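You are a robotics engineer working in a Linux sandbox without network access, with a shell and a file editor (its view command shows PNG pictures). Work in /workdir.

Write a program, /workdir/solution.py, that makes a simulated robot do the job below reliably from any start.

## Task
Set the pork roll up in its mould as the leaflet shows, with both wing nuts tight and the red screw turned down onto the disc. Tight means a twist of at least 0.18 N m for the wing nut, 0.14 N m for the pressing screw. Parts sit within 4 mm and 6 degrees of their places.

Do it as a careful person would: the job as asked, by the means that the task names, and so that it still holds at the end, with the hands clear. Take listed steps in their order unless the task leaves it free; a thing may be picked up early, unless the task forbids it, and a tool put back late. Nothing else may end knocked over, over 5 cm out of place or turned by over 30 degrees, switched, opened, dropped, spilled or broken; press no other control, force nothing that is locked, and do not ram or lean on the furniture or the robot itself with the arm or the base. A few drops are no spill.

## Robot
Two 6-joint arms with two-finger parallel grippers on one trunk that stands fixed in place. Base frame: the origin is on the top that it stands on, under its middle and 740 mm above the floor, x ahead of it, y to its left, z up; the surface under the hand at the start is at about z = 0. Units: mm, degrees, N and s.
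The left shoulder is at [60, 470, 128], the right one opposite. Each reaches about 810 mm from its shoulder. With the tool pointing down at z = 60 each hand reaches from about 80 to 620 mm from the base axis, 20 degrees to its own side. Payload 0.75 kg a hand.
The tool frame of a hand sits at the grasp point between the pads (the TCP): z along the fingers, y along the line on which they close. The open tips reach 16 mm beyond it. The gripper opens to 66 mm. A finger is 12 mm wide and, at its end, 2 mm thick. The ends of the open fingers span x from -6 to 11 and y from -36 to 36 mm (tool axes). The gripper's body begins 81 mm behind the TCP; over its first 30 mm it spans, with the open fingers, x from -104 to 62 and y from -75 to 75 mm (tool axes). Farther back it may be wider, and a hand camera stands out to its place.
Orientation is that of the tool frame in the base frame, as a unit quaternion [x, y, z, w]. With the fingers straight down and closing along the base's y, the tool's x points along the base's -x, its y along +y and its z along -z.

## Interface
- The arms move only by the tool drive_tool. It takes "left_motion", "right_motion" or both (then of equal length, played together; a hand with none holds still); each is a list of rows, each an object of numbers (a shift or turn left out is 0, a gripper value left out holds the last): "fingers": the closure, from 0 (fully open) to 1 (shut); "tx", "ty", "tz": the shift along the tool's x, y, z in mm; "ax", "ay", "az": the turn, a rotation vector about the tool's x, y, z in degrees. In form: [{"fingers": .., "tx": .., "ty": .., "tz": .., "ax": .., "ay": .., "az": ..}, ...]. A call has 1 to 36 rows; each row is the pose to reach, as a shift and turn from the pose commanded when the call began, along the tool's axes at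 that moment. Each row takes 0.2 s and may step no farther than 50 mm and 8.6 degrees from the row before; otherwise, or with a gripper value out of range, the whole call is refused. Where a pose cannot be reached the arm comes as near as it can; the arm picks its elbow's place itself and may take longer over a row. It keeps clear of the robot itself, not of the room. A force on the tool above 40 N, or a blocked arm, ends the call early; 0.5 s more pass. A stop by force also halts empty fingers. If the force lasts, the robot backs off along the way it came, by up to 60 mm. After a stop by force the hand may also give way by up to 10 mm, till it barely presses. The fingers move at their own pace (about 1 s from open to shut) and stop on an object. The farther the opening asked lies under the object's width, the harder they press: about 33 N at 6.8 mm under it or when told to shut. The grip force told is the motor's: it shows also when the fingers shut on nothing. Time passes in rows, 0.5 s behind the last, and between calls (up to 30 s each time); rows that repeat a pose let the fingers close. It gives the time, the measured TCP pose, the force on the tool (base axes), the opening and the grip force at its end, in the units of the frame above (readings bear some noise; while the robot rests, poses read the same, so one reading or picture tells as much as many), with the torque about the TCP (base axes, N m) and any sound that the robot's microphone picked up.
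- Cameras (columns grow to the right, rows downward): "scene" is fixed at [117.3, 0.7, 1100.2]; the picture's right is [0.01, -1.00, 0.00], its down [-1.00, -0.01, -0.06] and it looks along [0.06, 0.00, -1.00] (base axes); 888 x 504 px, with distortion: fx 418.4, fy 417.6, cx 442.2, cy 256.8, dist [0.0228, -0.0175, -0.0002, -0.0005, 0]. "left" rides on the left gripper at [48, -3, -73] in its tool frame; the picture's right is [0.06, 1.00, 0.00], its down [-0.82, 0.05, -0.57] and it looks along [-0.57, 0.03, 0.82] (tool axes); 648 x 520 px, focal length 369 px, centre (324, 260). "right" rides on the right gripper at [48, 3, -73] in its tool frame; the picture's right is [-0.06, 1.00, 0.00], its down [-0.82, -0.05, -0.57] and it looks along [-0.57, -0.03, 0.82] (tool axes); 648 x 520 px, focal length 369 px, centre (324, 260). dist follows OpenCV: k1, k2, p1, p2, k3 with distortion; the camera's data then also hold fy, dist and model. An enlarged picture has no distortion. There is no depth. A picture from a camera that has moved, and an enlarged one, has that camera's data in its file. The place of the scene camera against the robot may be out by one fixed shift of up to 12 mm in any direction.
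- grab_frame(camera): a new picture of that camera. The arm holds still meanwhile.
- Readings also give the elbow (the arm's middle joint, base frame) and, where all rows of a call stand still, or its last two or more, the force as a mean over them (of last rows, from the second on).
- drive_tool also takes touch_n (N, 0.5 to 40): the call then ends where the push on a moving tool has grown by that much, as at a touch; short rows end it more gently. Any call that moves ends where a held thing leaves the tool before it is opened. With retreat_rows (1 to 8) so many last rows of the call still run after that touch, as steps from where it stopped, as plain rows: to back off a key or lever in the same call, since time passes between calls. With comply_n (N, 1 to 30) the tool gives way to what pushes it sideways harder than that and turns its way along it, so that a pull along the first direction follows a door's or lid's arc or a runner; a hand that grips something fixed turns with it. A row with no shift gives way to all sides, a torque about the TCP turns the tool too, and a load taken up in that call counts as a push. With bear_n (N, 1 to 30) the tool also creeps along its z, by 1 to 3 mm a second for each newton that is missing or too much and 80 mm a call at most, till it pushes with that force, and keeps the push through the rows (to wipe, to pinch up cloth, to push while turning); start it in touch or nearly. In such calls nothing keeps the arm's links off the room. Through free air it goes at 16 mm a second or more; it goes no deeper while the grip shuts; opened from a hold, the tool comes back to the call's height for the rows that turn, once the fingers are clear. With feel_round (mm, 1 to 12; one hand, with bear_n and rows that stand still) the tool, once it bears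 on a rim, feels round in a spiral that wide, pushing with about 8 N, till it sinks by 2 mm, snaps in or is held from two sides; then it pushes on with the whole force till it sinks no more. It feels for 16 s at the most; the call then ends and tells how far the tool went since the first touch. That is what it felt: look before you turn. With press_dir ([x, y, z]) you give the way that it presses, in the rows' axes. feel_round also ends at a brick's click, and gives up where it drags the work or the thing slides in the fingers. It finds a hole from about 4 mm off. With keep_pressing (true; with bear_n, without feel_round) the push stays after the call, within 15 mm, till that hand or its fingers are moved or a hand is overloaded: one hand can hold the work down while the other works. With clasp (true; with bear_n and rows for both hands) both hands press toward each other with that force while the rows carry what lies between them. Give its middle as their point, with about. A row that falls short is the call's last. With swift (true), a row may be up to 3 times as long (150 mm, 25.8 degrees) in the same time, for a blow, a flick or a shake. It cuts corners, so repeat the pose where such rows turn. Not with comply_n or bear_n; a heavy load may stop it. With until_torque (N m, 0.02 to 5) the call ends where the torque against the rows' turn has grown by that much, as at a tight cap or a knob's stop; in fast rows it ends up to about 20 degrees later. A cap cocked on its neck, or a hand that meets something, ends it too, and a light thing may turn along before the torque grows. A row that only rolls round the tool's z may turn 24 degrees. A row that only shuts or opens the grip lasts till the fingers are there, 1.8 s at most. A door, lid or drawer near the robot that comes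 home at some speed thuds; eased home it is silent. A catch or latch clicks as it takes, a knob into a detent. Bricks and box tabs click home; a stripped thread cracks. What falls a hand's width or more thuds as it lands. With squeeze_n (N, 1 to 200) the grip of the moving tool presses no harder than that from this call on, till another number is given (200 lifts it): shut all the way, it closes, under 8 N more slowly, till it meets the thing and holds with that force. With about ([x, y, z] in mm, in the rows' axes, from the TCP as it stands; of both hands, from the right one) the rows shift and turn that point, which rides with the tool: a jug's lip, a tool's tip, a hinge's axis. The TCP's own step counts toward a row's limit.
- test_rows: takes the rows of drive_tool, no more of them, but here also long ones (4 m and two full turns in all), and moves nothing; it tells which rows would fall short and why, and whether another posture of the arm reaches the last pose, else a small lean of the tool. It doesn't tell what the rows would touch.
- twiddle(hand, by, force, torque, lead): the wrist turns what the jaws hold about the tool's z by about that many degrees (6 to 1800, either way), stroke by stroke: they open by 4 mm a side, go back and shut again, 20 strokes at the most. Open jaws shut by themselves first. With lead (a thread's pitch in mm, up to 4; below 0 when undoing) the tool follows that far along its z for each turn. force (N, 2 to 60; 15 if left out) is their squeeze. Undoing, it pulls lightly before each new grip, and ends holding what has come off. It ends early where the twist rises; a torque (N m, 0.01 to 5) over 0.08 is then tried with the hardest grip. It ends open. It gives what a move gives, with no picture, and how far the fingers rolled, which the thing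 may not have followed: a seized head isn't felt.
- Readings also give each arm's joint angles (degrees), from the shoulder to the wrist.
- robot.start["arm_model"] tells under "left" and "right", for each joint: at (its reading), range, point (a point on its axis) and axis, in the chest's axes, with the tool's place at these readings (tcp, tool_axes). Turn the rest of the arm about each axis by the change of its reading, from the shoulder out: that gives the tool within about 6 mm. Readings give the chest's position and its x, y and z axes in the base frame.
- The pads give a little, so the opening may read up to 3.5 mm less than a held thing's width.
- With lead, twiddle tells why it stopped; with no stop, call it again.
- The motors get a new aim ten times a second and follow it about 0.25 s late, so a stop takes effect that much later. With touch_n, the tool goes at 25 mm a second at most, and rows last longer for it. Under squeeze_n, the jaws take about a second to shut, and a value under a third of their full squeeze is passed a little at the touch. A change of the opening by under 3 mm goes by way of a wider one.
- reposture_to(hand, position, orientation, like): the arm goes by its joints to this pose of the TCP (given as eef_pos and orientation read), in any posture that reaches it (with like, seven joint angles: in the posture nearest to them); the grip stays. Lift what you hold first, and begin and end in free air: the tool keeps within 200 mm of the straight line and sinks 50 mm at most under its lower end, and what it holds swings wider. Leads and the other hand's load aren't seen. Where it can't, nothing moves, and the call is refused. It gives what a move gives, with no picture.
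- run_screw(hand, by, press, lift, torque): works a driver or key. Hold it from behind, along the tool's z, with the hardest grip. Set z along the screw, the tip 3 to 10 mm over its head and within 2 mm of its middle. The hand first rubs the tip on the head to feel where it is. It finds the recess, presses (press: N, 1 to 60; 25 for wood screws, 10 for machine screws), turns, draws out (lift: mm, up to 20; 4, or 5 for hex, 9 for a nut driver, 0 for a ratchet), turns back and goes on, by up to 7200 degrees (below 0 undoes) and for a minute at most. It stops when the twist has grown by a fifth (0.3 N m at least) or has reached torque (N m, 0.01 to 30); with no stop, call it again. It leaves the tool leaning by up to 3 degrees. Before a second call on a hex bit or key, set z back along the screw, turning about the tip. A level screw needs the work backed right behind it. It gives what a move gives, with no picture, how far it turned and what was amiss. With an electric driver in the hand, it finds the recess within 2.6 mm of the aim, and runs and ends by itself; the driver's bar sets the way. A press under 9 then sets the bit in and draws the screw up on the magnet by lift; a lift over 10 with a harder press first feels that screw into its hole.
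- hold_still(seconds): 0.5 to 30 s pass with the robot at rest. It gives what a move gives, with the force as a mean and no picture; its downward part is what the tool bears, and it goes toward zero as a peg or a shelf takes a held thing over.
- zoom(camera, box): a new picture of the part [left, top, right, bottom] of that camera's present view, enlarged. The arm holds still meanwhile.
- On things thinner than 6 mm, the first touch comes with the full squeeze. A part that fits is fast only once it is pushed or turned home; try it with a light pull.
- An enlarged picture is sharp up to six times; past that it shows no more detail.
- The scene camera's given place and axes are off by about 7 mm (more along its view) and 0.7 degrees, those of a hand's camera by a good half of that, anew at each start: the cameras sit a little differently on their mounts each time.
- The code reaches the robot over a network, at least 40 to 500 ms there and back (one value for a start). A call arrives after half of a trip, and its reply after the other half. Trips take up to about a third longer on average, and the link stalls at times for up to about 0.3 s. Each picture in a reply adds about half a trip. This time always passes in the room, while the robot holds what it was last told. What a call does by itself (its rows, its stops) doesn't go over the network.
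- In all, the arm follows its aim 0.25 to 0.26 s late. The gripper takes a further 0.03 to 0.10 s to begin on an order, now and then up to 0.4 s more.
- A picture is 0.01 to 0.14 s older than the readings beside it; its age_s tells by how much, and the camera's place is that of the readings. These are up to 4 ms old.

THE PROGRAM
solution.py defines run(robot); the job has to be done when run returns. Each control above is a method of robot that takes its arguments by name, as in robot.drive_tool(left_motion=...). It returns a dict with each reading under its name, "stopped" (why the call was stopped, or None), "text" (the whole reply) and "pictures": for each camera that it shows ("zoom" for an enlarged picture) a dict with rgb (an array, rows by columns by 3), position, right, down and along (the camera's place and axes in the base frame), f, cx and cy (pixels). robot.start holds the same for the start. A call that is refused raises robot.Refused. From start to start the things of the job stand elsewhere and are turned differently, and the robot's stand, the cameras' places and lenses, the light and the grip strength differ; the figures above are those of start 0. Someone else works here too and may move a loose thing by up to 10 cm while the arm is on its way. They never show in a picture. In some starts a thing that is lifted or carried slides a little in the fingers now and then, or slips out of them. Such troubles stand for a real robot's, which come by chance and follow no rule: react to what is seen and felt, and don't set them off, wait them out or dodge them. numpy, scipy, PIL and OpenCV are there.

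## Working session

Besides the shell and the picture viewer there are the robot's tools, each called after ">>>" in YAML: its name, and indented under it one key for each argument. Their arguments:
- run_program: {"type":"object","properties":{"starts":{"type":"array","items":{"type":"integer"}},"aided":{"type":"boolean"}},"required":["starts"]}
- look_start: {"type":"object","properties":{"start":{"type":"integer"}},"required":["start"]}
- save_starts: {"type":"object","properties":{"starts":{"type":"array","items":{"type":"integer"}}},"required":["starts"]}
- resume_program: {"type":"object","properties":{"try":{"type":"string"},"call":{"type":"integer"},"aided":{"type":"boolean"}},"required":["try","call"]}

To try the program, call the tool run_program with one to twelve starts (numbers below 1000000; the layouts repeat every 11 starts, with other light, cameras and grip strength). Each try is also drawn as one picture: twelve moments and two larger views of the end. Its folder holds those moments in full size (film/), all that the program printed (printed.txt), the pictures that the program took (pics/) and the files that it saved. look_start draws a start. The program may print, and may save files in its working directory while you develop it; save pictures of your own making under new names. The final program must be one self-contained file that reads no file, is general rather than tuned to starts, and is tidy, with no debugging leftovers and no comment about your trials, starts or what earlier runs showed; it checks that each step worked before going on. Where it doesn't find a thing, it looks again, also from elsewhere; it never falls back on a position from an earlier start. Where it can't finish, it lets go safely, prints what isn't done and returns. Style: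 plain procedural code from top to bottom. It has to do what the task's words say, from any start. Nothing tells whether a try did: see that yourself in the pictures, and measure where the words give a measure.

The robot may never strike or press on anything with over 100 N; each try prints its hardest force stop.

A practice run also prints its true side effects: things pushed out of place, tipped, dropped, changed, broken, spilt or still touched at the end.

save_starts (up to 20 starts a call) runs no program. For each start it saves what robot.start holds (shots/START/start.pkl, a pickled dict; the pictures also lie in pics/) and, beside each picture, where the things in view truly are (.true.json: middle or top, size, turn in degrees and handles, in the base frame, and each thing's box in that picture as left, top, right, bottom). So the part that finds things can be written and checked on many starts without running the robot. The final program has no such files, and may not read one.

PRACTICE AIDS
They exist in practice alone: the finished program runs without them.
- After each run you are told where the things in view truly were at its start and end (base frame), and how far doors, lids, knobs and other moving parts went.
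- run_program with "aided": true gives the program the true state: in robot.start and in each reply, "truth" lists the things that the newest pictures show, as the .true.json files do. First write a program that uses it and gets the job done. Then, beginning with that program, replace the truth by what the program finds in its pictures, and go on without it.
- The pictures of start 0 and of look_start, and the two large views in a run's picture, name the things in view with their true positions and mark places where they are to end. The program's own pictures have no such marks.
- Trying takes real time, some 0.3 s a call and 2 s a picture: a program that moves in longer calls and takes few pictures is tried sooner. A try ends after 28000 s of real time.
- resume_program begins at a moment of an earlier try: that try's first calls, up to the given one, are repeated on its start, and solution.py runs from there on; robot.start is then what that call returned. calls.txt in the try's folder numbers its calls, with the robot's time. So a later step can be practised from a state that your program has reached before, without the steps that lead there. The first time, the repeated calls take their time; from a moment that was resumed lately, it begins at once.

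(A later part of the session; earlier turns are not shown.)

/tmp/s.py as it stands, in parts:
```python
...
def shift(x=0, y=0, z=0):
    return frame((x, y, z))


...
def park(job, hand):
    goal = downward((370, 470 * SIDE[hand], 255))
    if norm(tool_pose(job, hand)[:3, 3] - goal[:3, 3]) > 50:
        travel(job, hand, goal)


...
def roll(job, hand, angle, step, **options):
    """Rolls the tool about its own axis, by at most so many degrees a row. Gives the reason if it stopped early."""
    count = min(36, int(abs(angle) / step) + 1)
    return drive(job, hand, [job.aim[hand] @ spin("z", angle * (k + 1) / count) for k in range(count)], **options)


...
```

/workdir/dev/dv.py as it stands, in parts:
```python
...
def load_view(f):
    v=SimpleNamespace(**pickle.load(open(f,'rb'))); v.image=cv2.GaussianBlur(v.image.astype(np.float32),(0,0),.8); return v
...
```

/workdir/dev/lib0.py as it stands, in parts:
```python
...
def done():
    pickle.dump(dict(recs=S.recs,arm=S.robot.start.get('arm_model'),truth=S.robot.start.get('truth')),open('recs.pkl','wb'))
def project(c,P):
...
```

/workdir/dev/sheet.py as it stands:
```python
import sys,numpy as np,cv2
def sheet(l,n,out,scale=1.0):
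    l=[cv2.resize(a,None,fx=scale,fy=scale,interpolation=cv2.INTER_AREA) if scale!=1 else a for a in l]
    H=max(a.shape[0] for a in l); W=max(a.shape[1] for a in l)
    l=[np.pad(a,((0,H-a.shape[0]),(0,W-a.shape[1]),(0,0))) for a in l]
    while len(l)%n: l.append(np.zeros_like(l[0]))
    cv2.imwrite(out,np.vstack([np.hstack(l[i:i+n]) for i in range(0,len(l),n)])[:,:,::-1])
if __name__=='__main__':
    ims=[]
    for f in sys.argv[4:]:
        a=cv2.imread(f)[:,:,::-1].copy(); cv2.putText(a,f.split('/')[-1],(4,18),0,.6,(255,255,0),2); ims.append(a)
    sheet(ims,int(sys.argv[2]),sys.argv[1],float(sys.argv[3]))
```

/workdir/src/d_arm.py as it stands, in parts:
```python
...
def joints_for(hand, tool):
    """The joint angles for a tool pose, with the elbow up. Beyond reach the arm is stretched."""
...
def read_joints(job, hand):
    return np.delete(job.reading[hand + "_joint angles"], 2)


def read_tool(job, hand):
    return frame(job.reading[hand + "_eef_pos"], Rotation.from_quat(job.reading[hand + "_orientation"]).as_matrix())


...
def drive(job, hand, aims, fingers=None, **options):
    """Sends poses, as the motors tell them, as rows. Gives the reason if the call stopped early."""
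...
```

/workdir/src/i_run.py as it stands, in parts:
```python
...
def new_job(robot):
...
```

View /workdir/start0/pics/000_scene.png

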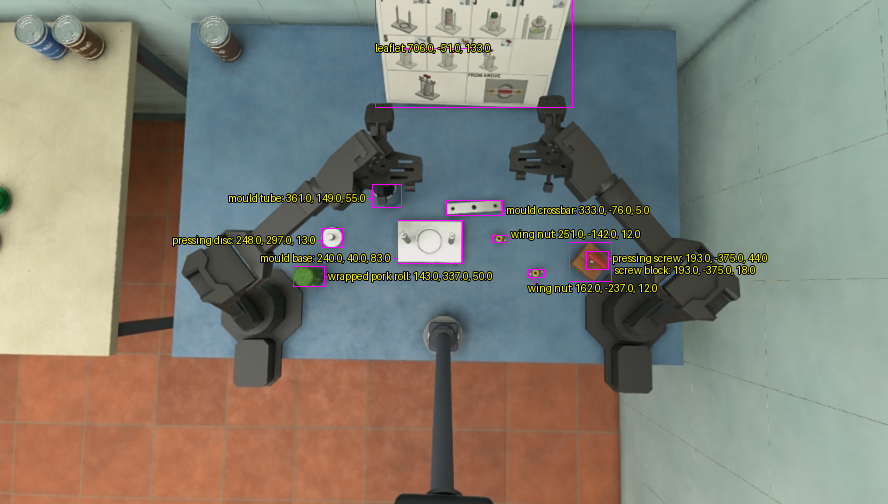

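```bash
cd /workdir; awk '/DONE done5/{f=1} /DONE done6/{f=0} f' runs/039_start31/log.txt | grep -v "^\[[0-9]*\] way\|truth" | awk '/mould moved/{ if (($5+0)^2+($4+0)^2<0.3 && 0) next} {print}' | cut -c1-170 | sed 's/  */ /g' | grep -v "thread nut" | head -120
```

```text
[391] DONE done5 clock 814.9 real 1036
[391] plan nut right 19 lean 0 None
[395] measure nut view 395 share 0.92 65 moved [-1.43 0.7 0.02 0. -0. -1.7 ] at [ 342. -227.07 0.03] tilt 0.00
[398] measure nut view 398 share 0.95 74 moved [ 0.1 0.36 0.03 -0. -0. 0.22] at [ 341.63 -227.13 0.06] tilt 0.00
[401] shut right pos [ 341.18 -226.86 19.5 ] off [-0.32 0.01 0.64] [ 0.23 -0.1 -0.12] F [-0.5 -0.7 5. ] T [-0.13 0.15 0.03] open 16.9 33.5 q6 -73.4
[402] in hand (kept 0.73) nut view 402 share 0.83 76 moved [ 0.04 0.29 -0.38 0.28 -0.53 0.59] at [ 341.21 -227.29 0.47] tilt 0.81
[404] in hand (kept 0.87) nut view 404 share 0.89 76 moved [ 0.04 -0.04 0.13 0.11 0.14 -0.06] at [ 338.03 -227.75 24.24] tilt 0.48
[406] in hand (kept 0.89) nut view 406 share 0.97 74 moved [-0.32 -0.13 0.96 0.18 -0.27 -0.15] at [236.73 -11.42 177.07] tilt 0.79
[406] hover base view 406 share 0.78 187 moved [-0.23 0.44 -0.03 0.34 -0.46 -0.08] at [238.24 39.5 -0.47] tilt 0.57
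[406] mould moved [0.44 0.24 0. ] -0.08
[410] settled right pos [237.24 -16. 188.78] off [-0.27 -0.63 -0.2 ] [0.01 0.1 0.11] F [-2.2 -6.6 -3.7] T [ 0.17 -0.06 0.03] open 16.9 32.9 q6 -169.8
[411] lowered right pos [237.89 -13.66 185.69] off [0.38 1.7 0.72] [-0.2 0.23 -0.17] F [1.4 1.5 2.9] T [-0.15 0.13 0. ] open 16.9 33.2 q6 -169.9
[413] turned 335 [ 0.03 0.9 -0.16] right pos [237.58 -14.7 184.81] F [0.5 0.9 3.2] T [-0.12 0.13 -0.01] open 16.6 33.2 q6 164.7
[414] pulled 4 right pos [237.34 -15.13 191.5 ] off [-0.25 -0.43 6.69] [-0.01 -0.16 0.06] F [-3.8 -9.1 -4. ] T [ 0.2 -0.05 -0.01] open 16.6 32.8 q6 164.8
[418] in hand (kept 0.16) nut view 418 share 0.87 71 moved [-1.06 -0.4 0.2 -0.07 -0.64 -9.46] at [238.17 -14.5 182.66] tilt 0.83
[418] hover base view 418 share 0.79 197 moved [ 0.02 0.16 0.32 0.27 -0.41 -0. ] at [238.2 39.63 -0.07] tilt 0.49
[418] mould moved [ 0.16 -0.02 0. ] -0.00
[421] settled right pos [237.83 -15.09 188.1 ] off [-0.25 -0.43 -1.06] [ 0.12 -0.1 0.07] F [ 0.5 1.8 -4. ] T [ 0.11 -0.02 0. ] open 16.6 32.9 q6 -169.4
[422] lowered right pos [239.29 -13.81 186.65] off [1.21 0.85 1.48] [0.06 0.66 0.03] F [3.3 9.1 1.3] T [-0.13 0.08 -0.03] open 16.6 32.8 q6 -169.5
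[424] turned 335 [ 0.29 -0.6 -2.07] right pos [238.14 -15.31 183.09] F [ 2.4 5.8 -0.4] T [-0.15 0.22 0.05] open 15.8 33.3 q6 164.9
[425] pulled 4 right pos [238.04 -15.32 183.19] off [-0.1 -0. 0.1] [-0. 0. 0.] F [ -1.2 -1.4 -17.1] T [0.32 0.03 0.04] open 15.8 33.3 q6 164.9
[432] mould moved [ 0.05 -0.31 0. ] -0.00
[437] mould moved [-0.42 -0.81 0. ] -0.00
[440] ready right pos [237.92 -16.41 190.35] off [ 0.17 0.63 -0.54] [-0.12 -0.08 0.08] F [-3.2 -9.9 -4.1] T [ 0.1 -0.11 -0.02] open 57.7 0.1 q6 -130.2
[442] rolled 199 right pos [238.37 -16.54 189.59] F [-1.8 -6.8 -0.1] T [0.32 0.02 0.01] open 38.1 32.3 q6 69.3
[445] mould moved [-0.03 0.18 0. ] -0.00
[446] ready right pos [238.04 -16.11 190.94] off [0.34 0.66 0.69] [0.33 0.51 0.08] F [ 5.5 13.3 2.8] T [-0.14 0.13 -0.03] open 57.7 0.1 q6 -111.5
[448] rolled 200 right pos [238.76 -17.02 190.93] F [ 2.6 5.4 -0.7] T [-0.19 -0.07 0.03] open 37.9 33.2 q6 87.7
[451] mould moved [-0.11 0.17 0. ] -0.00
[452] ready right pos [237.66 -17.52 191.13] off [ 0.05 -1.02 1.5 ] [ 0.1 -0.03 -0.12] F [-2.8 -6.2 -2.4] T [ 0.07 -0.08 -0.02] open 58.2 0.2 q6 -92.0
[454] rolled 200 right pos [239.4 -17.04 189.5 ] F [ -2.4 -10.5 -4.4] T [ 0.44 -0.16 0.03] open 37.8 32.7 q6 107.4
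[457] mould moved [0.31 0.13 0. ] -0.00
[459] ready right pos [238.49 -16.12 188.52] off [ 0.52 0.15 -0.63] [-0.21 0.05 -0.12] F [ 4.2 10.5 0.5] T [ 0.18 -0.01 0.01] open 58.2 0.0 q6 -72.1
[461] rolled 200 right pos [237.92 -16.45 188.03] F [ 6. 11.1 -0.2] T [-0.28 0.32 0.07] open 38.0 32.6 q6 127.7
[464] mould moved [-0.05 -0.08 0. ] -0.00
[472] ready right pos [237.15 -17.82 187.49] off [-0.84 -1.53 -0.86] [-0.37 0.35 0.01] F [ 0.9 4.3 -0.5] T [ 0.19 0. -0.01] open 57.9 0.1 q6 -52.0
[474] rolled 199 right pos [237.82 -17.12 187.05] F [ 4.6 6.9 -1.6] T [-0.07 0.46 0.04] open 37.5 32.8 q6 147.1
[477] mould moved [ 0.67 -3.72 0. ] -0.00
[478] ready right pos [238.69 -19.25 187.28] off [-0.09 0.72 -0.5 ] [ 0.05 -0.18 -0.3 ] F [3. 8. 0.5] T [-0.06 -0.04 0.02] open 58.2 0.0 q6 -27.3
[480] rolled 189 right pos [238.86 -21.26 186.59] F [1. 2.7 0.1] T [-0.03 -0.11 0.06] open 37.9 33.3 q6 162.3
[483] mould moved [0.09 0.35 0. ] -0.00
[488] ready right pos [238.33 -20.56 187.92] off [-0.6 -0.94 1.26] [-0.13 0.16 -0.09] F [3.1 7.5 0.9] T [-0.16 0.02 0. ] open 58.1 0.0 q6 -17.4
[490] rolled 185 right pos [238.95 -20.54 187.5 ] F [-0.2 0.6 -0.8] T [ 0.01 -0.28 0.02] open 37.9 33.1 q6 167.1
[493] mould moved [-0.34 -0.1 0. ] -0.00
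[495] ready right pos [238.56 -19.34 185.16] off [-0.06 0.37 -0.79] [-0.31 0.01 -0.25] F [-3.6 -9.3 -4.2] T [ 0.1 -0.05 0.03] open 58.0 0.0 q6 -13.1
[497] rolled 180 right pos [239.08 -21.27 184.48] F [-0.9 -5.9 2.5] T [-0.06 0.11 0.03] open 37.8 32.8 q6 166.8
[500] mould moved [0.54 0.41 0. ] -0.00
[504] ready right pos [240.27 -19.03 185.1 ] off [ 1.12 0.28 -0.21] [ 0.09 -0.08 0.31] F [-3.4 -8.2 -3.2] T [-0.19 0.09 -0.01] open 58.0 0.2 q6 -13.1
[506] rolled 180 right pos [239.22 -22.07 184.52] F [-2.9 -9.9 6.6] T [-0.24 0.14 0.06] open 37.8 33.0 q6 166.8
[509] mould moved [ 0.28 -0.39 0. ] -0.00
[511] ready right pos [239.7 -20.12 184.82] off [ 0.27 -0.42 -0.14] [-0.13 0.17 -0.11] F [ 0.7 2.7 -2.4] T [0.02 0.03 0.02] open 58.3 0.0 q6 -13.0
[513] rolled 180 right pos [239.21 -20.23 184.64] F [ 4.2 7.4 -0.2] T [-0.09 0.37 0.07] open 38.2 32.5 q6 167.0
[516] mould moved [-0.41 -0.32 0. ] -0.00
[518] ready right pos [238.76 -20.93 185.47] off [-0.26 -0.91 0.97] [0.29 0.21 0.33] F [-5.3 -8.9 -3.2] T [ 0.18 -0.01 0. ] open 58.0 0.0 q6 -12.3
[520] STOP drive_tool stopped in row 16 (right hand): the torque grew by the amount asked; the commanded pose is now the measured one
[520] rolled 88 right pos [238.41 -19.92 185.55] F [-1.6 -3.8 -2. ] T [ 0.13 -0.17 -0.16] open 37.9 32.4 q6 76.1
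[523] mould moved [0.19 0.6 0. ] -0.00
[527] ready right pos [239.54 -16.81 176.83] off [ 0.17 0.61 -1.4 ] [ 0.09 0.1 -0.06] F [-2.7 -7.2 -1.4] T [-0.16 0.06 -0.01] open 58.1 0.1 q6 -14.2
[530] twist 0.080 [0.08] lag 1.88 -9.1 16.9 [-2.6, -4.4, 0.6]
[532] twist 0.010 [0.01] lag 1.08 -2.3 16.2 [-3.0, -7.1, -0.4]
[534] twist -0.070 [-0.07] lag 0.88 3.9 16.0 [-3.0, -7.2, -0.2]
[536] twist 0.140 [0.14] lag 1.68 9.1 15.6 [-0.2, -4.0, 1.3]
[538] twist 0.160 [0.16] lag 2.13 13.9 15.6 [0.9, -0.1, 1.5]
[545] twist 0.148 [0.15, 0.16, 0.16, 0.12, 0.15] lag 1.58 18.7 15.7 [-0.6, -3.0, 0.6]
[552] twist 0.194 [0.24, 0.24, 0.13, 0.2, 0.16] lag 2.03 23.1 16.2 [0.2, 0.1, 2.9]
[559] twist 0.196 [0.21, 0.2, 0.19, 0.18, 0.2] lag 2.18 25.5 16.2 [-0.1, -2.0, -0.2]
[566] twist 0.206 [0.27, 0.22, 0.2, 0.17, 0.17] lag 1.93 28.2 15.9 [0.8, 0.0, 1.1]
[573] twist 0.214 [0.22, 0.23, 0.24, 0.2, 0.18] lag 2.33 29.8 15.9 [2.1, 1.7, 2.4]
[580] twist 0.224 [0.27, 0.25, 0.22, 0.2, 0.18] lag 2.23 31.9 16.3 [0.6, -3.5, -0.5]
[587] twist 0.254 [0.29, 0.29, 0.26, 0.24, 0.19] lag 2.53 33.6 16.3 [0.7, -2.1, 2.1]
[587] rolled 48 right pos [242.96 -17.51 176.58] F [ 0.7 -2.1 2.1] T [-0.11 -0.13 0.19] open 16.3 33.0 q6 33.6
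[590] mould moved [0.16 0.26 0. ] -0.00
[593] mould base view 593 share 0.86 452 moved [ 1.73 3.38 0.88 0.23 -0.26 -3.57] at [241.74 35.47 0.88] tilt 0.35
[593] mould moved [ 2.81 -1. 0. ] -3.57
[593] fine base view 593 share 0.96 158 moved [ 0.64 0.54 1.11 0.08 -0.04 -0.03] at [241.65 35.5 1.11] tilt 0.09
[593] mould moved [ 0.31 -0.54 0. ] -0.03
[593] sits crossbar view 593 share 0.98 122 moved [ -0.29 0.42 0.31 0.29 0.19 -179.46] at [241.89 35.89 147.31] tilt 0.22
[593] sits nut view 593 share 0.95 43 moved [ 0.12 0.18 0.01 -0.05 -0.08 159.86] at [238.79 -20.44 157.01] tilt 0.07
```

```bash
cd /workdir; f(){ grep -B$3 -A$4 "^\[$2\] TROUBLE" runs/$1/log.txt | grep -v "truth" | cut -c1-190 | sed 's/  */ /g'; echo; }; f 039_start30 561 8 1; f 039_start36 384 8 1; f 039_start30 686 3 0; f 039_start30 413 9 12; f 039_start34 192 6 3; sed -n 552,562p runs/039_start30/calls.txt;  sed -n 676,687p runs/039_start30/calls.txt
```

```text
[544] mould moved [ 0.59 -0.4 0. ] -0.00
[548] ready right pos [243.26 -19.77 184.58] off [-0.17 -0.96 -0.25] [-0.06 0.16 -0.03] F [0.3 0.6 0.4] T [-0.17 0. -0.02] open 58.4 0.0 q6 -17.9
[550] STOP drive_tool stopped in row 19 (right hand): the torque grew by the amount asked; the commanded pose is now the measured one
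[550] rolled 109 right pos [243.46 -19.07 184.29] F [-0.2 3.3 2.8] T [-0.17 -0.02 -0.2 ] open 38.2 20.8 q6 90.7
[553] thread nut view 553 share 0.90 73 moved [ 0.07 0.86 -0.02 0. -0. 0.42] at [244.17 -19.5 156.64] tilt 0.00
[553] mould moved [ 0.76 -0.4 0. ] -0.00
[561] TROUBLE the right hand was stopped: the arm fell short
[564] way right 18 60 2 1

[345] twist 0.130 [0.13] lag -27.26 -152.4 15.7 [3.4, 6.0, 0.1]
[347] twist 0.180 [0.18] lag -27.01 -146.9 15.8 [3.5, 5.4, 0.3]
[354] twist 0.156 [0.18, 0.13, 0.16, 0.15, 0.16] lag -27.46 -143.2 16.0 [1.7, 2.3, 0.3]
[361] twist 0.156 [0.19, 0.16, 0.16, 0.14, 0.13] lag -27.21 -139.0 16.2 [4.0, 5.9, -0.7]
[368] twist 0.232 [0.28, 0.27, 0.18, 0.23, 0.2] lag -27.26 -134.5 16.4 [2.5, 3.9, -0.1]
[375] twist 0.230 [0.27, 0.26, 0.22, 0.2, 0.2] lag -26.66 -133.1 16.6 [3.3, 3.3, -1.2]
[382] twist 0.254 [0.28, 0.27, 0.28, 0.23, 0.21] lag -26.66 -131.1 16.6 [5.1, 8.9, -0.1]
[382] rolled 44 right pos [237.09 -19.5 177.32] F [ 5.1 8.9 -0.1] T [-0.05 0.19 0.21] open 16.6 27.2 q6 -131.1
[384] TROUBLE the right hand was stopped: the arm fell short
[387] way right 18 60 2 1

[680] pulled 6 right pos [242.62 31.56 229.54] off [-0.68 -6.08 1.82] [1.4 1.14 1.63] F [ 6.5 12.6 1.2] T [ 0.43 -0.27 0.12] open 15.0 21.1 q6 77.8
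[681] pulled 8 right pos [242.5 30.14 229.74] off [-0.8 -7.5 2.02] [1.54 1.25 1.72] F [ 6.8 19.1 3.3] T [ 0.16 -0.05 0.02] open 14.9 21.1 q6 78.3
[685] way right 18 60 2 1
[686] TROUBLE the right hand was stopped on its way: the arm fell short

[398] in hand (kept 0.24) nut view 398 share 0.91 80 moved [-0.25 -0.29 1.1 0.09 -0.32 -5.85] at [244.39 -18.6 175.09] tilt 0.67
[398] hover base view 398 share 0.93 164 moved [ 0.87 1.18 -0.18 0.23 -0.11 -0.54] at [247.41 39.34 -0.28] tilt 0.26
[398] mould moved [ 1.15 -0.91 0. ] -0.54
[405] settled right pos [242.62 -17.3 187.97] off [-0.71 -0.76 -1.2 ] [-0.14 -0.15 -0.09] F [-3.1 -7.1 -3.4] T [ 0.13 -0.13 0. ] open 16.0 20.4 q6 -169.0
[406] lowered right pos [244.01 -15.78 183.96] off [ 0.68 0.76 -1.21] [0.05 0.22 0.03] F [0.9 1.6 4.9] T [-0.21 0.07 0.01] open 16.0 21.3 q6 -169.1
[408] turned 335 [ 0.19 0.87 -2.28] right pos [243.69 -16.06 182.88] F [ 2.6 4.4 -5.5] T [0.17 0.11 0.07] open 16.0 20.5 q6 165.2
[409] pulled 4 right pos [243.5 -16.78 185.18] off [-0.19 -0.72 2.3 ] [-0.17 -0.15 0.07] F [ -1.1 -5.1 -14.5] T [0.18 0.02 0.04] open 16.0 21.0 q6 165.2
[410] pulled 6 right pos [243.51 -16.99 186.48] off [-0.18 -0.92 3.61] [ 0.05 -0.57 -0.26] F [-3.5 -9.6 -9.2] T [ 0.14 -0.13 0.01] open 15.9 21.1 q6 165.0
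[411] way right 18 60 2 19
[413] TROUBLE the nut is not in the fingers
[416] way right 18 60 2 1
[418] way left 18 60 2 1
[420] mould base view 420 share 0.88 456 moved [-1.06 -1.54 0.36 0.1 -0.03 0.28] at [245.26 40.81 0.36] tilt 0.11
[420] mould moved [-1.75 1.21 0. ] 0.28
[420] fine base view 420 share 0.88 182 moved [-0.11 0.07 1.61 -0.02 0.09 0.09] at [245.06 41. 1.61] tilt 0.09
[420] mould moved [ 0.11 -0.12 0. ] 0.09
[420] way left 18 60 2 1
[433] way left 18 60 2 1
[435] way left 18 60 2 1
[437] way left 18 60 2 1
[439] way left 18 60 2 1
[441] spot nut 1.05 0.33 n27 261,-278 t0 | 1.04 0.34 n29 303,-241 t0 | 1.13 0.59 n27 267,-253 t0 | 1.39 0.69 n13 257,-280 t121 | 1.24 0.69 n16 308,-237 t89 | 1.26 0.71 n14 257,-280 t121

[181] DONE done4 clock 391.2 real 476
[181] plan nut right 2 lean 0 [110. -90.]
[182] way right 18 60 4 3
[184] measure nut view 184 share 0.97 67 moved [ 0.45 0.44 -0.04 -0. -0. 0.4 ] at [ 240.38 -136.34 -0.05] tilt 0.00
[187] measure nut view 187 share 0.94 77 moved [ 0.3 0.25 -0.04 0. -0. -0.14] at [ 240.56 -136.69 -0.09] tilt 0.00
[192] shut right pos [ 240.11 -134.18 19.17] off [-0.38 2.8 0.46] [0.41 0.55 0.09] F [0.6 2. 0.1] T [-0.04 -0.01 0.03] open 12.9 29.2 q6 160.9
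[192] TROUBLE the nut is not in the fingers
[195] way right 18 60 4 3
[197] way left 18 60 2 1
[199] mould base view 199 share 0.90 441 moved [-0.93 -0.09 0.56 0.02 0.1 -0.03] at [235.06 45.14 0.56] tilt 0.10

552 1179.8 s drive_tool
553 1180.0 s grab_frame
554 1181.1 s drive_tool
555 1182.1 s drive_tool
556 1183.2 s drive_tool
557 1184.4 s drive_tool
558 1185.5 s drive_tool
559 1186.5 s drive_tool
560 1187.4 s drive_tool
561 1188.5 s drive_tool
562 1189.5 s drive_tool
676 1383.2 s drive_tool
677 1385.0 s drive_tool
678 1389.4 s drive_tool
679 1390.4 s drive_tool
680 1391.7 s drive_tool
681 1393.1 s drive_tool
682 1394.4 s drive_tool
683 1396.6 s drive_tool
684 1401.0 s drive_tool
685 1405.5 s drive_tool
686 1409.9 s drive_tool
687 1411.0 s drive_tool
```

```bash
cd /workdir; grep -A32 "^\[192\] TROUBLE" runs/039_start34/log.txt | grep "nut" | cut -c1-170 | sed 's/  */ /g'; cat > dev/t43.py <<'E'
import sys; sys.path.insert(0,'/workdir/dev')
from dv import *
for run,h,lo,hi in (('039_start30','right',525,575),('039_start36','right',290,400),('039_start30','right',668,695)):
    for f in sorted(glob.glob(f'runs/{run}/views/*.pkl')):
        n=int(f[-8:-4])
        if lo<=n<=hi:
            v=load_view(f); job=SimpleNamespace(**v.job); job.reading=v.reading
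            print(run,n,np.array(v.reading[h+'_joint angles']),'aim-read',joints_for(h,job.aim[h])-joints_for(h,read_tool(job,h)),'sag',job.sag[h])
E
python3 dev/t43.py; python3 dev/sheet.py v/a.png 3 0.8 runs/039_start33/fits/0371_in* runs/039_start36/fits/0242_in* runs/039_start31/fits/0278_in* runs/039_start37/fits/0138_in* runs/039_start33/fits/0109_in* runs/039_start34/fits/0187*
```

```text
[192] TROUBLE the nut is not in the fingers
[206] spot nut 1.64 0.80 n45 211,-217 t0 | 1.15 0.37 n30 216,-220 t89
[206] spot nut 1.89 1.00 n36 211,-217 t0 | 1.25 0.43 n21 217,-221 t89
[209] spot nut 1.80 1.00 n61 211,-218 t0 | 1.11 0.27 n44 206,-220 t120
[209] close nut view 209 share 1.00 61 moved [ 0. 0. 0. -0. -0. 0.] at [ 211.83 -218.98 -0.03] tilt 0.00
[209] plan nut right 1 lean 0 [110. -90.]
[212] measure nut view 212 share 0.91 65 moved [-0.18 -0.01 0.01 0. -0. -0.18] at [ 211.84 -219.16 -0.03] tilt 0.00
[215] measure nut view 215 share 0.87 77 moved [ 0.2 0.12 0.03 0. -0. 0.15] at [ 211.72 -218.96 0. ] tilt 0.00
[219] in hand (kept 0.54) nut view 219 share 0.77 81 moved [-0.06 0.45 0.05 0.27 -1.05 0.48] at [ 210.2 -218.82 0.01] tilt 1.07
[221] in hand (kept 0.81) nut view 221 share 0.85 81 moved [ 0.26 -0.08 -0.3 0.16 0.34 -0.16] at [ 208.13 -221.24 24.21] tilt 0.59
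[223] in hand (kept 0.83) nut view 223 share 0.88 81 moved [ 0.19 -0.05 -0.17 0.12 0.28 -0.08] at [112.36 -92.64 17.59] tilt 0.83
[232] plan nut left 18 lean 0 None
[236] measure nut view 236 share 0.96 67 moved [-0.28 0.02 -0.07 0. -0. 0.22] at [110.05 -88.26 -0.07] tilt 0.00
[242] measure nut view 242 share 0.95 75 moved [ 0.18 -0. -0.12 0. 0. -0.09] at [110.01 -88.43 -0.2 ] tilt 0.00
[250] in hand (kept 0.90) nut view 250 share 0.93 73 moved [-0.09 0.07 0.21 -0.03 -0.03 -0.27] at [110.02 -88.55 -0.41] tilt 0.21
[252] in hand (kept 0.93) nut view 252 share 0.99 71 moved [-0.27 0.09 0.72 0.07 -0.68 -0.11] at [109.93 -88.37 22.09] tilt 0.63
039_start30 530 [ 69.   27.4   0.   59.8  -0.7  93.5 -17.4] aim-read [ 0.26 -1.25 -0.54 -0.13 -0.   -0.22] sag [ 0.16 -0.77 -0.58  0.12  0.1  -0.04]
039_start30 537 [ 68.9  26.6   0.   61.2  -0.7  92.1 -12.2] aim-read [ 0.14 -1.22 -0.49  0.19  0.13 -0.57] sag [ 0.18 -0.7  -0.57  0.13  0.04 -0.06]
039_start30 544 [ 69.   27.4   0.   60.   -1.1  92.3 -16.4] aim-read [ 0.29 -0.07 -0.51  0.04  0.08 -0.51] sag [ 0.18 -0.35 -0.71  0.18  0.03  0.39]
039_start30 553 [  68.8   26.9    0.    60.9   -0.8   91.9 -175.1] aim-read [-0.04 -0.11  0.12  0.24  0.   -3.98] sag [-0.03 -0.83 -0.42  0.22  0.03  0.01]
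039_start30 568 [-0.6 -8.5  0.  95.5  1.  93.3 -1.8] aim-read [ 1.49 -0.78 -0.17 -1.58  0.11  1.79] sag [ 1.56 -0.56 -0.28 -1.61  0.15  1.86]
039_start30 570 [-0.6 -8.6  0.  95.7  1.  93.3 -1.8] aim-read [ 1.49 -0.69 -0.24 -1.58  0.09  1.79] sag [ 1.56 -0.56 -0.28 -1.61  0.15  1.86]
039_start30 571 [-0.6 -8.6  0.  95.7  1.  93.3 -1.8] aim-read [ 1.49 -0.69 -0.24 -1.58  0.09  1.79] sag [ 1.56 -0.56 -0.28 -1.61  0.15  1.86]
039_start30 572 [-0.6 -8.6  0.  95.7  1.  93.3 -1.8] aim-read [ 1.49 -0.69 -0.24 -1.58  0.09  1.79] sag [ 1.56 -0.56 -0.28 -1.61  0.15  1.86]
039_start30 573 [-0.6 -8.6  0.  95.7  1.  93.3 -1.8] aim-read [ 1.49 -0.69 -0.24 -1.58  0.09  1.79] sag [ 1.56 -0.56 -0.28 -1.61  0.15  1.86]
039_start30 574 [-0.6 -8.6  0.  95.7  1.  93.3 -1.8] aim-read [ 1.49 -0.69 -0.24 -1.58  0.09  1.79] sag [ 1.56 -0.56 -0.28 -1.61  0.15  1.86]
039_start30 575 [-0.6 -8.6  0.  95.7  1.  93.3 -1.8] aim-read [ 1.49 -0.69 -0.24 -1.58  0.09  1.79] sag [ 1.56 -0.56 -0.28 -1.61  0.15  1.86]
039_start36 296 [ 69.4  26.8   0.   59.6  -2.5  92.9 -33.1] aim-read [-0.18 -0.95  0.38  0.44 -0.27 -0.45] sag [-0.07 -0.61  0.32  0.27 -0.31 -0.05]
039_start36 302 [ 69.2  27.2   0.   59.8  -2.   92.7 -14.4] aim-read [-0.03  0.17  0.11  0.36 -0.07 -0.25] sag [-0.1  -0.4   0.32  0.27 -0.31 -0.27]
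039_start36 307 [ 69.2  27.4   0.   60.3  -2.   92.4 -14.3] aim-read [-0.08  0.06 -0.52  0.35  0.4  -0.35] sag [-0.1  -0.4   0.32  0.27 -0.31 -0.27]
039_start36 314 [ 69.3  27.3   0.   59.4  -1.9  92.4 -14.9] aim-read [ 0.02 -0.02 -0.09  0.31 -0.17 -0.4 ] sag [-0.1  -0.4   0.03  0.33 -0.19 -0.16]
039_start36 320 [ 69.3  27.    0.   60.1  -2.2  93.  -15.9] aim-read [-0.03 -0.89  0.29  0.33 -0.46 -0.21] sag [-0.06 -0.53  0.38  0.33 -0.44  0.12]
039_start36 328 [  69.3   26.9    0.    60.7   -2.5   92.5 -175.1] aim-read [ 0.05 -0.02 -0.18 -0.05  0.07 -3.17] sag [ 0.04 -0.28  0.14  0.36 -0.11  0.  ]
039_start36 391 [ 0.7 -7.2  0.  94.3 -0.9 93.2 -0.6] aim-read [-0.01 -1.81  1.18 -0.66  0.12  0.79] sag [ 0.05 -1.58  1.05 -0.68  0.26  0.73]
039_start36 393 [ 0.7 -7.3  0.  94.4 -0.9 93.1 -0.6] aim-read [ 0.01 -1.75  1.06 -0.66  0.18  0.8 ] sag [ 0.05 -1.58  1.05 -0.68  0.26  0.73]
039_start36 394 [ 0.7 -7.3  0.  94.4 -0.9 93.1 -0.6] aim-read [ 0.01 -1.75  1.06 -0.66  0.18  0.8 ] sag [ 0.05 -1.58  1.05 -0.68  0.26  0.73]
039_start36 395 [ 0.7 -7.3  0.  94.4 -0.9 93.1 -0.6] aim-read [ 0.01 -1.75  1.06 -0.66  0.18  0.8 ] sag [ 0.05 -1.58  1.05 -0.68  0.26  0.73]
039_start36 396 [ 0.7 -7.3  0.  94.4 -0.9 93.1 -0.6] aim-read [ 0.01 -1.75  1.06 -0.66  0.18  0.8 ] sag [ 0.05 -1.58  1.05 -0.68  0.26  0.73]
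039_start36 397 [ 0.7 -7.3  0.  94.4 -0.9 93.1 -0.6] aim-read [ 0.01 -1.75  1.06 -0.66  0.18  0.8 ] sag [ 0.05 -1.58  1.05 -0.68  0.26  0.73]
039_start36 398 [ 0.7 -7.3  0.  94.4 -0.9 93.1 -0.6] aim-read [ 0.01 -1.75  1.06 -0.66  0.18  0.8 ] sag [ 0.05 -1.58  1.05 -0.68  0.26  0.73]
039_start36 399 [ 0.7 -7.3  0.  94.4 -0.9 93.1 -0.6] aim-read [ 0.01 -1.75  1.06 -0.66  0.18  0.8 ] sag [ 0.05 -1.58  1.05 -0.68  0.26  0.73]
039_start36 400 [ 0.7 -7.3  0.  94.4 -0.9 93.1 -0.6] aim-read [ 0.01 -1.75  1.06 -0.66  0.18  0.8 ] sag [ 0.05 -1.58  1.05 -0.68  0.26  0.73]
039_start30 668 [ 85.5  -5.3   0.  121.5 -15.2  88.1 151.3] aim-read [ -7.57  -3.23   1.15  -2.79  -2.61 -11.65] sag [ -7.27  -2.73   1.48  -2.99  -2.85 -11.57]
039_start30 670 [ 64.   28.8   0.   51.1  20.6  87.7 -60.7] aim-read [-3.03  3.27 -5.91  3.6   4.74 -5.85] sag [-2.97  2.76 -5.68  3.46  4.9  -5.79]
039_start30 692 [ -3.8 -19.7   0.  105.7   4.7  91.6  -1. ] aim-read [ 0.55  0.97 -1.03 -0.36  0.19  0.71] sag [-0.08  0.6  -0.81  0.2  -0.04  0.52]
039_start30 694 [ -3.8 -19.7   0.  105.5   4.7  91.6  -1. ] aim-read [ 0.6   1.   -0.95 -0.36  0.19  0.75] sag [-0.08  0.6  -0.81  0.2  -0.04  0.52]
039_start30 695 [ -3.8 -19.7   0.  105.5   4.7  91.6  -1. ] aim-read [ 0.6   1.   -0.95 -0.36  0.19  0.75] sag [-0.08  0.6  -0.81  0.2  -0.04  0.52]
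```

View /workdir/v/a.png

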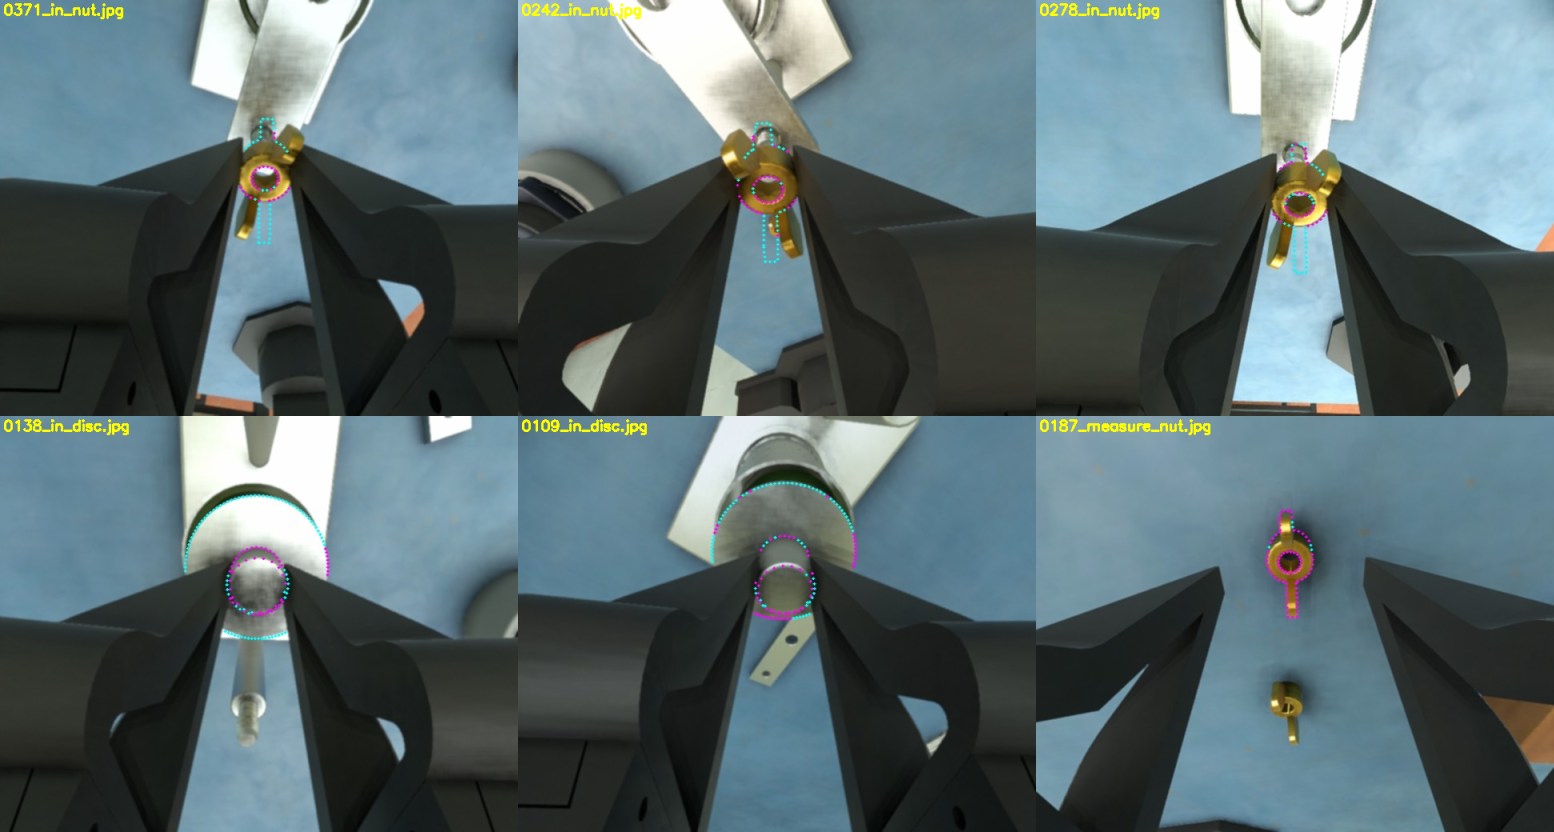

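```bash
cd /workdir; cat > solution.py <<'E'
import sys; sys.path.insert(0,'/workdir/dev')
import dv
from dv import *
def run(robot):
    job=new_job(robot); h='right'; park(job,h)
    def show(t): print(t,read_joints(job,h),joints_for(h,job.aim[h])-read_joints(job,h),job.reading['stopped'],'|',job.reading['text'][:330].replace('\n',' '))
    show('park'); print(list(job.reading))
    roll(job,h,-170,23); show('roll')
    roll(job,h,-8,23); show('roll-8')
    roll(job,h,-30,23); show('roll-30')
    roll(job,h,60,23); show('back')
    drive(job,h,[shift(40*k)@job.aim[h] for k in range(1,11)]); show('far')
    drive(job,h,[shift(-40*k)@job.aim[h] for k in range(1,4)]); show('back')
    drive(job,h,[job.aim[h]],comply_n=30); show('comply')
    drive(job,h,[job.aim[h]]); show('still')
    print(robot.start['arm_model'][h])
E
```

```text
(no output)
```

>>> run_program:
  starts: [0]
  aided: true

```text
start 0: the program ran to its end; ended at 14 s after 9 calls; force stops 0; side effects: none; picture: runs/040_start0/film.png
truly, at the start (base frame, mm): mould tube middle [361.0, 149.0, 55.0], turned -126.0 degrees; wrapped pork roll middle [143.0, 337.0, 50.0], turned -74.0 degrees; pressing disc middle [248.0, 297.0, 13.0], turned -60.0 degrees; mould crossbar middle [333.0, -76.0, 5.0], turned -85.0 degrees; wing nut middle [251.0, -142.0, 12.0], turned -112.0 degrees; wing nut middle [162.0, -237.0, 12.0], turned -79.0 degrees; pressing screw middle [193.0, -375.0, 44.0], turned -128.0 degrees; mould base middle [240.0, 40.0, 83.0], turned -90.0 degrees; screw block middle [193.0, -375.0, 18.0], turned -128.0 degrees; leaflet middle [706.0, -51.0, 133.0], turned -91.0 degrees
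truly, at the end (base frame, mm): mould tube middle [361.0, 149.0, 55.0], turned -126.0 degrees; wrapped pork roll middle [143.0, 337.0, 50.0], turned -74.0 degrees; pressing disc middle [248.0, 297.0, 13.0], turned -60.0 degrees; mould crossbar middle [333.0, -76.0, 5.0], turned -85.0 degrees; wing nut middle [251.0, -142.0, 12.0], turned -112.0 degrees; wing nut middle [162.0, -237.0, 12.0], turned -79.0 degrees; pressing screw middle [193.0, -375.0, 44.0], turned -128.0 degrees; mould base middle [240.0, 40.0, 83.0], turned -90.0 degrees; screw block middle [193.0, -375.0, 18.0], turned -128.0 degrees; leaflet middle [706.0, -51.0, 133.0], turned -91.0 degrees
4.6, 51.8] left_elbow: [155.0, 346.3, 392.5] right_eef_pos: [370.7, -467.7,
far [ -13.4   44.6   14.7    0.5  120.9 -128.6] [ 13.4    9.36  -3.39  -0.5   -6.17 -19.4 ] None | clock: 10.2 left_eef_pos: [332.3, 118.7, 262.0] left_orientation: [0.003, 1.0, 0.005, -0.005] left_wrist_force: [-0.3, 0.3, -1.0] left_ft_torque: [0.0, -0.05, 0.02] left_opening: 65.8 left_grasp_force: 0.0 left_joint angles: [52.2, 19.5, 0.0, 56.9, 0.1, 104.6, 51.8] left_elbow: [155.0, 346.3, 392.5] right_eef_pos: [556.6, -586.8
back [  -7.9    9.1   74.1    0.6   97.7 -123.6] [  7.9   40.59 -62.79  -0.6   21.3  -24.4 ] None | clock: 11.9 left_eef_pos: [332.3, 118.7, 262.0] left_orientation: [0.003, 1.0, 0.005, -0.005] left_wrist_force: [-0.6, -0.1, -0.4] left_ft_torque: [0.0, -0.09, 0.02] left_opening: 65.8 left_grasp_force: 0.2 left_joint angles: [52.2, 19.5, 0.0, 56.9, 0.1, 104.6, 51.8] left_elbow: [155.0, 346.3, 392.5] right_eef_pos: [457.5, -523.
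comply [  -7.9    9.    74.5    0.6   97.6 -123.6] [-0.03 -0.03  0.01  0.03  0.02  0.01] None | clock: 12.8 left_eef_pos: [332.3, 118.7, 262.0] left_orientation: [0.003, 1.0, 0.005, -0.005] left_wrist_force: [-1.2, 0.0, -0.2] left_ft_torque: [-0.02, -0.07, 0.03] left_opening: 65.8 left_grasp_force: 0.0 left_joint angles: [52.2, 19.5, 0.0, 56.9, 0.1, 104.6, 51.8] left_elbow: [155.0, 346.3, 392.5] right_eef_pos: [456.7, -523
still [  -7.9    9.    74.5    0.6   97.6 -123.6] [-0.03 -0.03  0.01  0.03  0.02  0.01] None | clock: 13.7 left_eef_pos: [332.3, 118.7, 262.0] left_orientation: [0.003, 1.0, 0.005, -0.005] left_wrist_force: [-0.6, 0.0, 0.2] left_mean force: [-0.43, 0.42, -0.6] left_ft_torque: [-0.03, -0.02, 0.03] left_opening: 65.8 left_grasp_force: 0.0 left_joint angles: [52.2, 19.5, 0.0, 56.9, 0.1, 104.6, 51.8] left_elbow: [155.0, 346.3
{'at': [41.48, 10.46, 0.0, 76.97, 0.05, 93.45, 41.27], 'range': [[-175.0, 175.0], [-104.0, 70.0], [0.0, 0.0], [2.0, 178.0], [-175.0, 175.0], [-105.0, 126.0], [-175.0, 175.0]], 'point': [[60.0, -470.0, -48.0], [60.0, -470.0, 0.0], [60.0, -470.0, 0.0], [144.7, -395.1, 284.2], [294.4, -262.8, 293.2], [369.2, -196.6, 297.7], [367.9, -197.6, 193.0]], 'axis': [[0.0, 0.0, 1.0], [-0.6623, 0.7492, 0.0], [0.0, 0.0, 0.0], [-0.6623, 0.7492, 0.0], [0.7484, 0.6617, 0.0448], [-0.6624, 0.7492, 0.0009], [-0.0121, -0.0095, -0.9999]], 'slides': [False, False, False, False, False, False, False], 'tcp': [366.9, -198.5, 98.0], 'tool_axes': [[-0.9999, -0.0028, 0.0113], [-0.0029, 1.0, -0.0095], [-0.0113, -0.0095, -0.9999]]}
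```

```bash
cd /workdir; cut -c1-130 runs/040_start0/printed.txt | head -6; sed -n 2p runs/040_start0/printed.txt; sed -i "s/job.reading\['text'\]\[:330\]/job.reading['text'].split('right_elbow')[1][22:]+job.reading['text'].split('clock')[0]/; /arm_model/d" solution.py
```

```text
park [-0.3 -8.5 94.8  0.4 94.2 -0.3] [ 0.3  -0.8   0.43 -0.4  -0.14  0.3 ] None | clock: 2.8 left_eef_pos: [332.1, 118.6, 262.0] l
['stopped', 'text', 'clock', 'left_eef_pos', 'left_orientation', 'left_wrist_force', 'left_ft_torque', 'left_opening', 'left_grasp
roll [  -0.3   -8.7   95.1    0.4   94.2 -170.1] [ 0.3  -0.6   0.13 -0.4  -0.14  0.1 ] None | clock: 5.1 left_eef_pos: [332.2, 118
roll-8 [  -0.3   -8.7   95.1    0.4   94.1 -175.1] [ 0.3  -0.6   0.13 -0.4  -0.04 -2.9 ] None | clock: 6.0 left_eef_pos: [332.2, 1
roll-30 [   0.    -8.7   95.1    0.4   94.1 -175.1] [  0.    -0.6    0.13  -0.4   -0.04 327.1 ] None | clock: 6.8 left_eef_pos: [3
back [   0.1   -8.7   95.1    0.4   94.1 -115.8] [ -0.1   -0.6    0.13  -0.4   -0.04 -32.2 ] None | clock: 8.1 left_eef_pos: [332.
['stopped', 'text', 'clock', 'left_eef_pos', 'left_orientation', 'left_wrist_force', 'left_ft_torque', 'left_opening', 'left_grasp_force', 'left_joint angles', 'left_elbow', 'right_eef_pos', 'right_orientation', 'right_wrist_force', 'right_ft_torque', 'right_opening', 'right_grasp_force', 'right_joint angles', 'right_elbow', "right joints allow a turn about the tool's z of", 'chest position', 'chest axes', 'truth', 'pictures']
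```

>>> run_program:
  starts: [0]
  aided: true

```text
start 0: the program ran to its end; ended at 14 s after 9 calls; force stops 0; side effects: none; picture: runs/041_start0/film.png
truly, at the start (base frame, mm): mould tube middle [361.0, 149.0, 55.0], turned -126.0 degrees; wrapped pork roll middle [143.0, 337.0, 50.0], turned -74.0 degrees; pressing disc middle [248.0, 297.0, 13.0], turned -60.0 degrees; mould crossbar middle [333.0, -76.0, 5.0], turned -85.0 degrees; wing nut middle [251.0, -142.0, 12.0], turned -112.0 degrees; wing nut middle [162.0, -237.0, 12.0], turned -79.0 degrees; pressing screw middle [193.0, -375.0, 44.0], turned -128.0 degrees; mould base middle [240.0, 40.0, 83.0], turned -90.0 degrees; screw block middle [193.0, -375.0, 18.0], turned -128.0 degrees; leaflet middle [706.0, -51.0, 133.0], turned -91.0 degrees
truly, at the end (base frame, mm): mould tube middle [361.0, 149.0, 55.0], turned -126.0 degrees; wrapped pork roll middle [143.0, 337.0, 50.0], turned -74.0 degrees; pressing disc middle [248.0, 297.0, 13.0], turned -60.0 degrees; mould crossbar middle [333.0, -76.0, 5.0], turned -85.0 degrees; wing nut middle [251.0, -142.0, 12.0], turned -112.0 degrees; wing nut middle [162.0, -237.0, 12.0], turned -79.0 degrees; pressing screw middle [193.0, -375.0, 44.0], turned -128.0 degrees; mould base middle [240.0, 40.0, 83.0], turned -90.0 degrees; screw block middle [193.0, -375.0, 18.0], turned -128.0 degrees; leaflet middle [706.0, -51.0, 133.0], turned -91.0 degrees
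t joints allow a turn about the tool's z of", 'chest position', 'chest axes', 'truth', 'pictures']
roll [  -0.4   -8.7   95.1    0.6   94.1 -169.9] [ 0.4  -0.6   0.13 -0.6  -0.04 -0.1 ] None | ]
right joints allow a turn about the tool's z of: [340.0, 0.0]
chest position: [-0.0, 0.0, 127.9]
chest axes: [[1.0, 0.0, 0.0], [0.0, 1.0, 0.0], [0.0, 0.0, 1.0]]
roll-8 [  -0.4   -8.7   95.1    0.6   94.1 -175. ] [ 0.4  -0.6   0.13 -0.6  -0.04 -3.  ] None | ]
right joints allow a turn about the tool's z of: [350.0, 0.0]
chest position: [-0.0, 0.0, 127.9]
chest axes: [[1.0, 0.0, 0.0], [0.0, 1.0, 0.0], [0.0, 0.0, 1.0]]
roll-30 [  -0.2   -8.7   95.1    0.6   94.1 -175.5] [  0.2   -0.6    0.13  -0.6   -0.04 327.5 ] None | ]
right hand out of reach, approached as far as the arm can: row 1 (row 1: joint 6 at its end (1 is at the shoulder); short by 1.0 mm and 15.0 degrees)
right joints allow a turn about the tool's z of: [350.0, 0.0]
chest position: [-0.0, 0.0, 127.9]
chest axes: [[1.0, 0.0, 0.0], [0.0, 1.0, 0.0], [0.0, 0.0, 1.0]]
back [   0.2   -8.7   95.2    0.3   94.1 -115.6] [ -0.2   -0.6    0.03  -0.3   -0.04 -32.4 ] None | ]
right joints allow a turn about the tool's z of: [290.0, -60.0]
chest position: [-0.0, 0.0, 127.9]
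chest axes: [[1.0, 0.0, 0.0], [0.0, 1.0, 0.0], [0.0, 0.0, 1.0]]
far [ -13.3   45.    13.7    0.1  121.4 -128.8] [ 13.3    8.96  -2.39  -0.1   -6.67 -19.2 ] None | 9]
right hand out of reach, approached as far as the arm can: row 6 (row 6: joint 5 at its end (1 is at the shoulder); short by 20.0 mm and 0.0 degrees)
right joints allow a turn about the tool's z of: [300.0, -40.0]
chest position: [-0.0, 0.0, 127.9]
chest axes: [[1.0, 0.0, 0.0], [0.0, 1.0, 0.0], [0.0, 0.0, 1.0]]
back [  -7.8    9.3   73.9    0.3   97.8 -123.4] [  7.8   40.39 -62.59  -0.3   21.2  -24.6 ] None | 5]
right joints allow a turn about the tool's z of: [290.0, -50.0]
chest position: [-0.0, 0.0, 127.9]
chest axes: [[1.0, 0.0, 0.0], [0.0, 1.0, 0.0], [0.0, 0.0, 1.0]]
comply [  -7.8    9.2   74.3    0.2   97.7 -123.4] [ 0.02 -0.1   0.05  0.07 -0.01  0.08] None | 3]
right joints allow a turn about the tool's z of: [290.0, -50.0]
chest position: [-0.0, 0.0, 127.9]
chest axes: [[1.0, 0.0, 0.0], [0.0, 1.0, 0.0], [0.0, 0.0, 1.0]]
still [  -7.8    9.2   74.3    0.2   97.7 -123.4] [ 0.02 -0.1   0.05  0.07 -0.01  0.08] None | 3]
right joints allow a turn about the tool's z of: [290.0, -50.0]
chest position: [-0.0, 0.0, 127.9]
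chest axes: [[1.0, 0.0, 0.0], [0.0, 1.0, 0.0], [0.0, 0.0, 1.0]]
```

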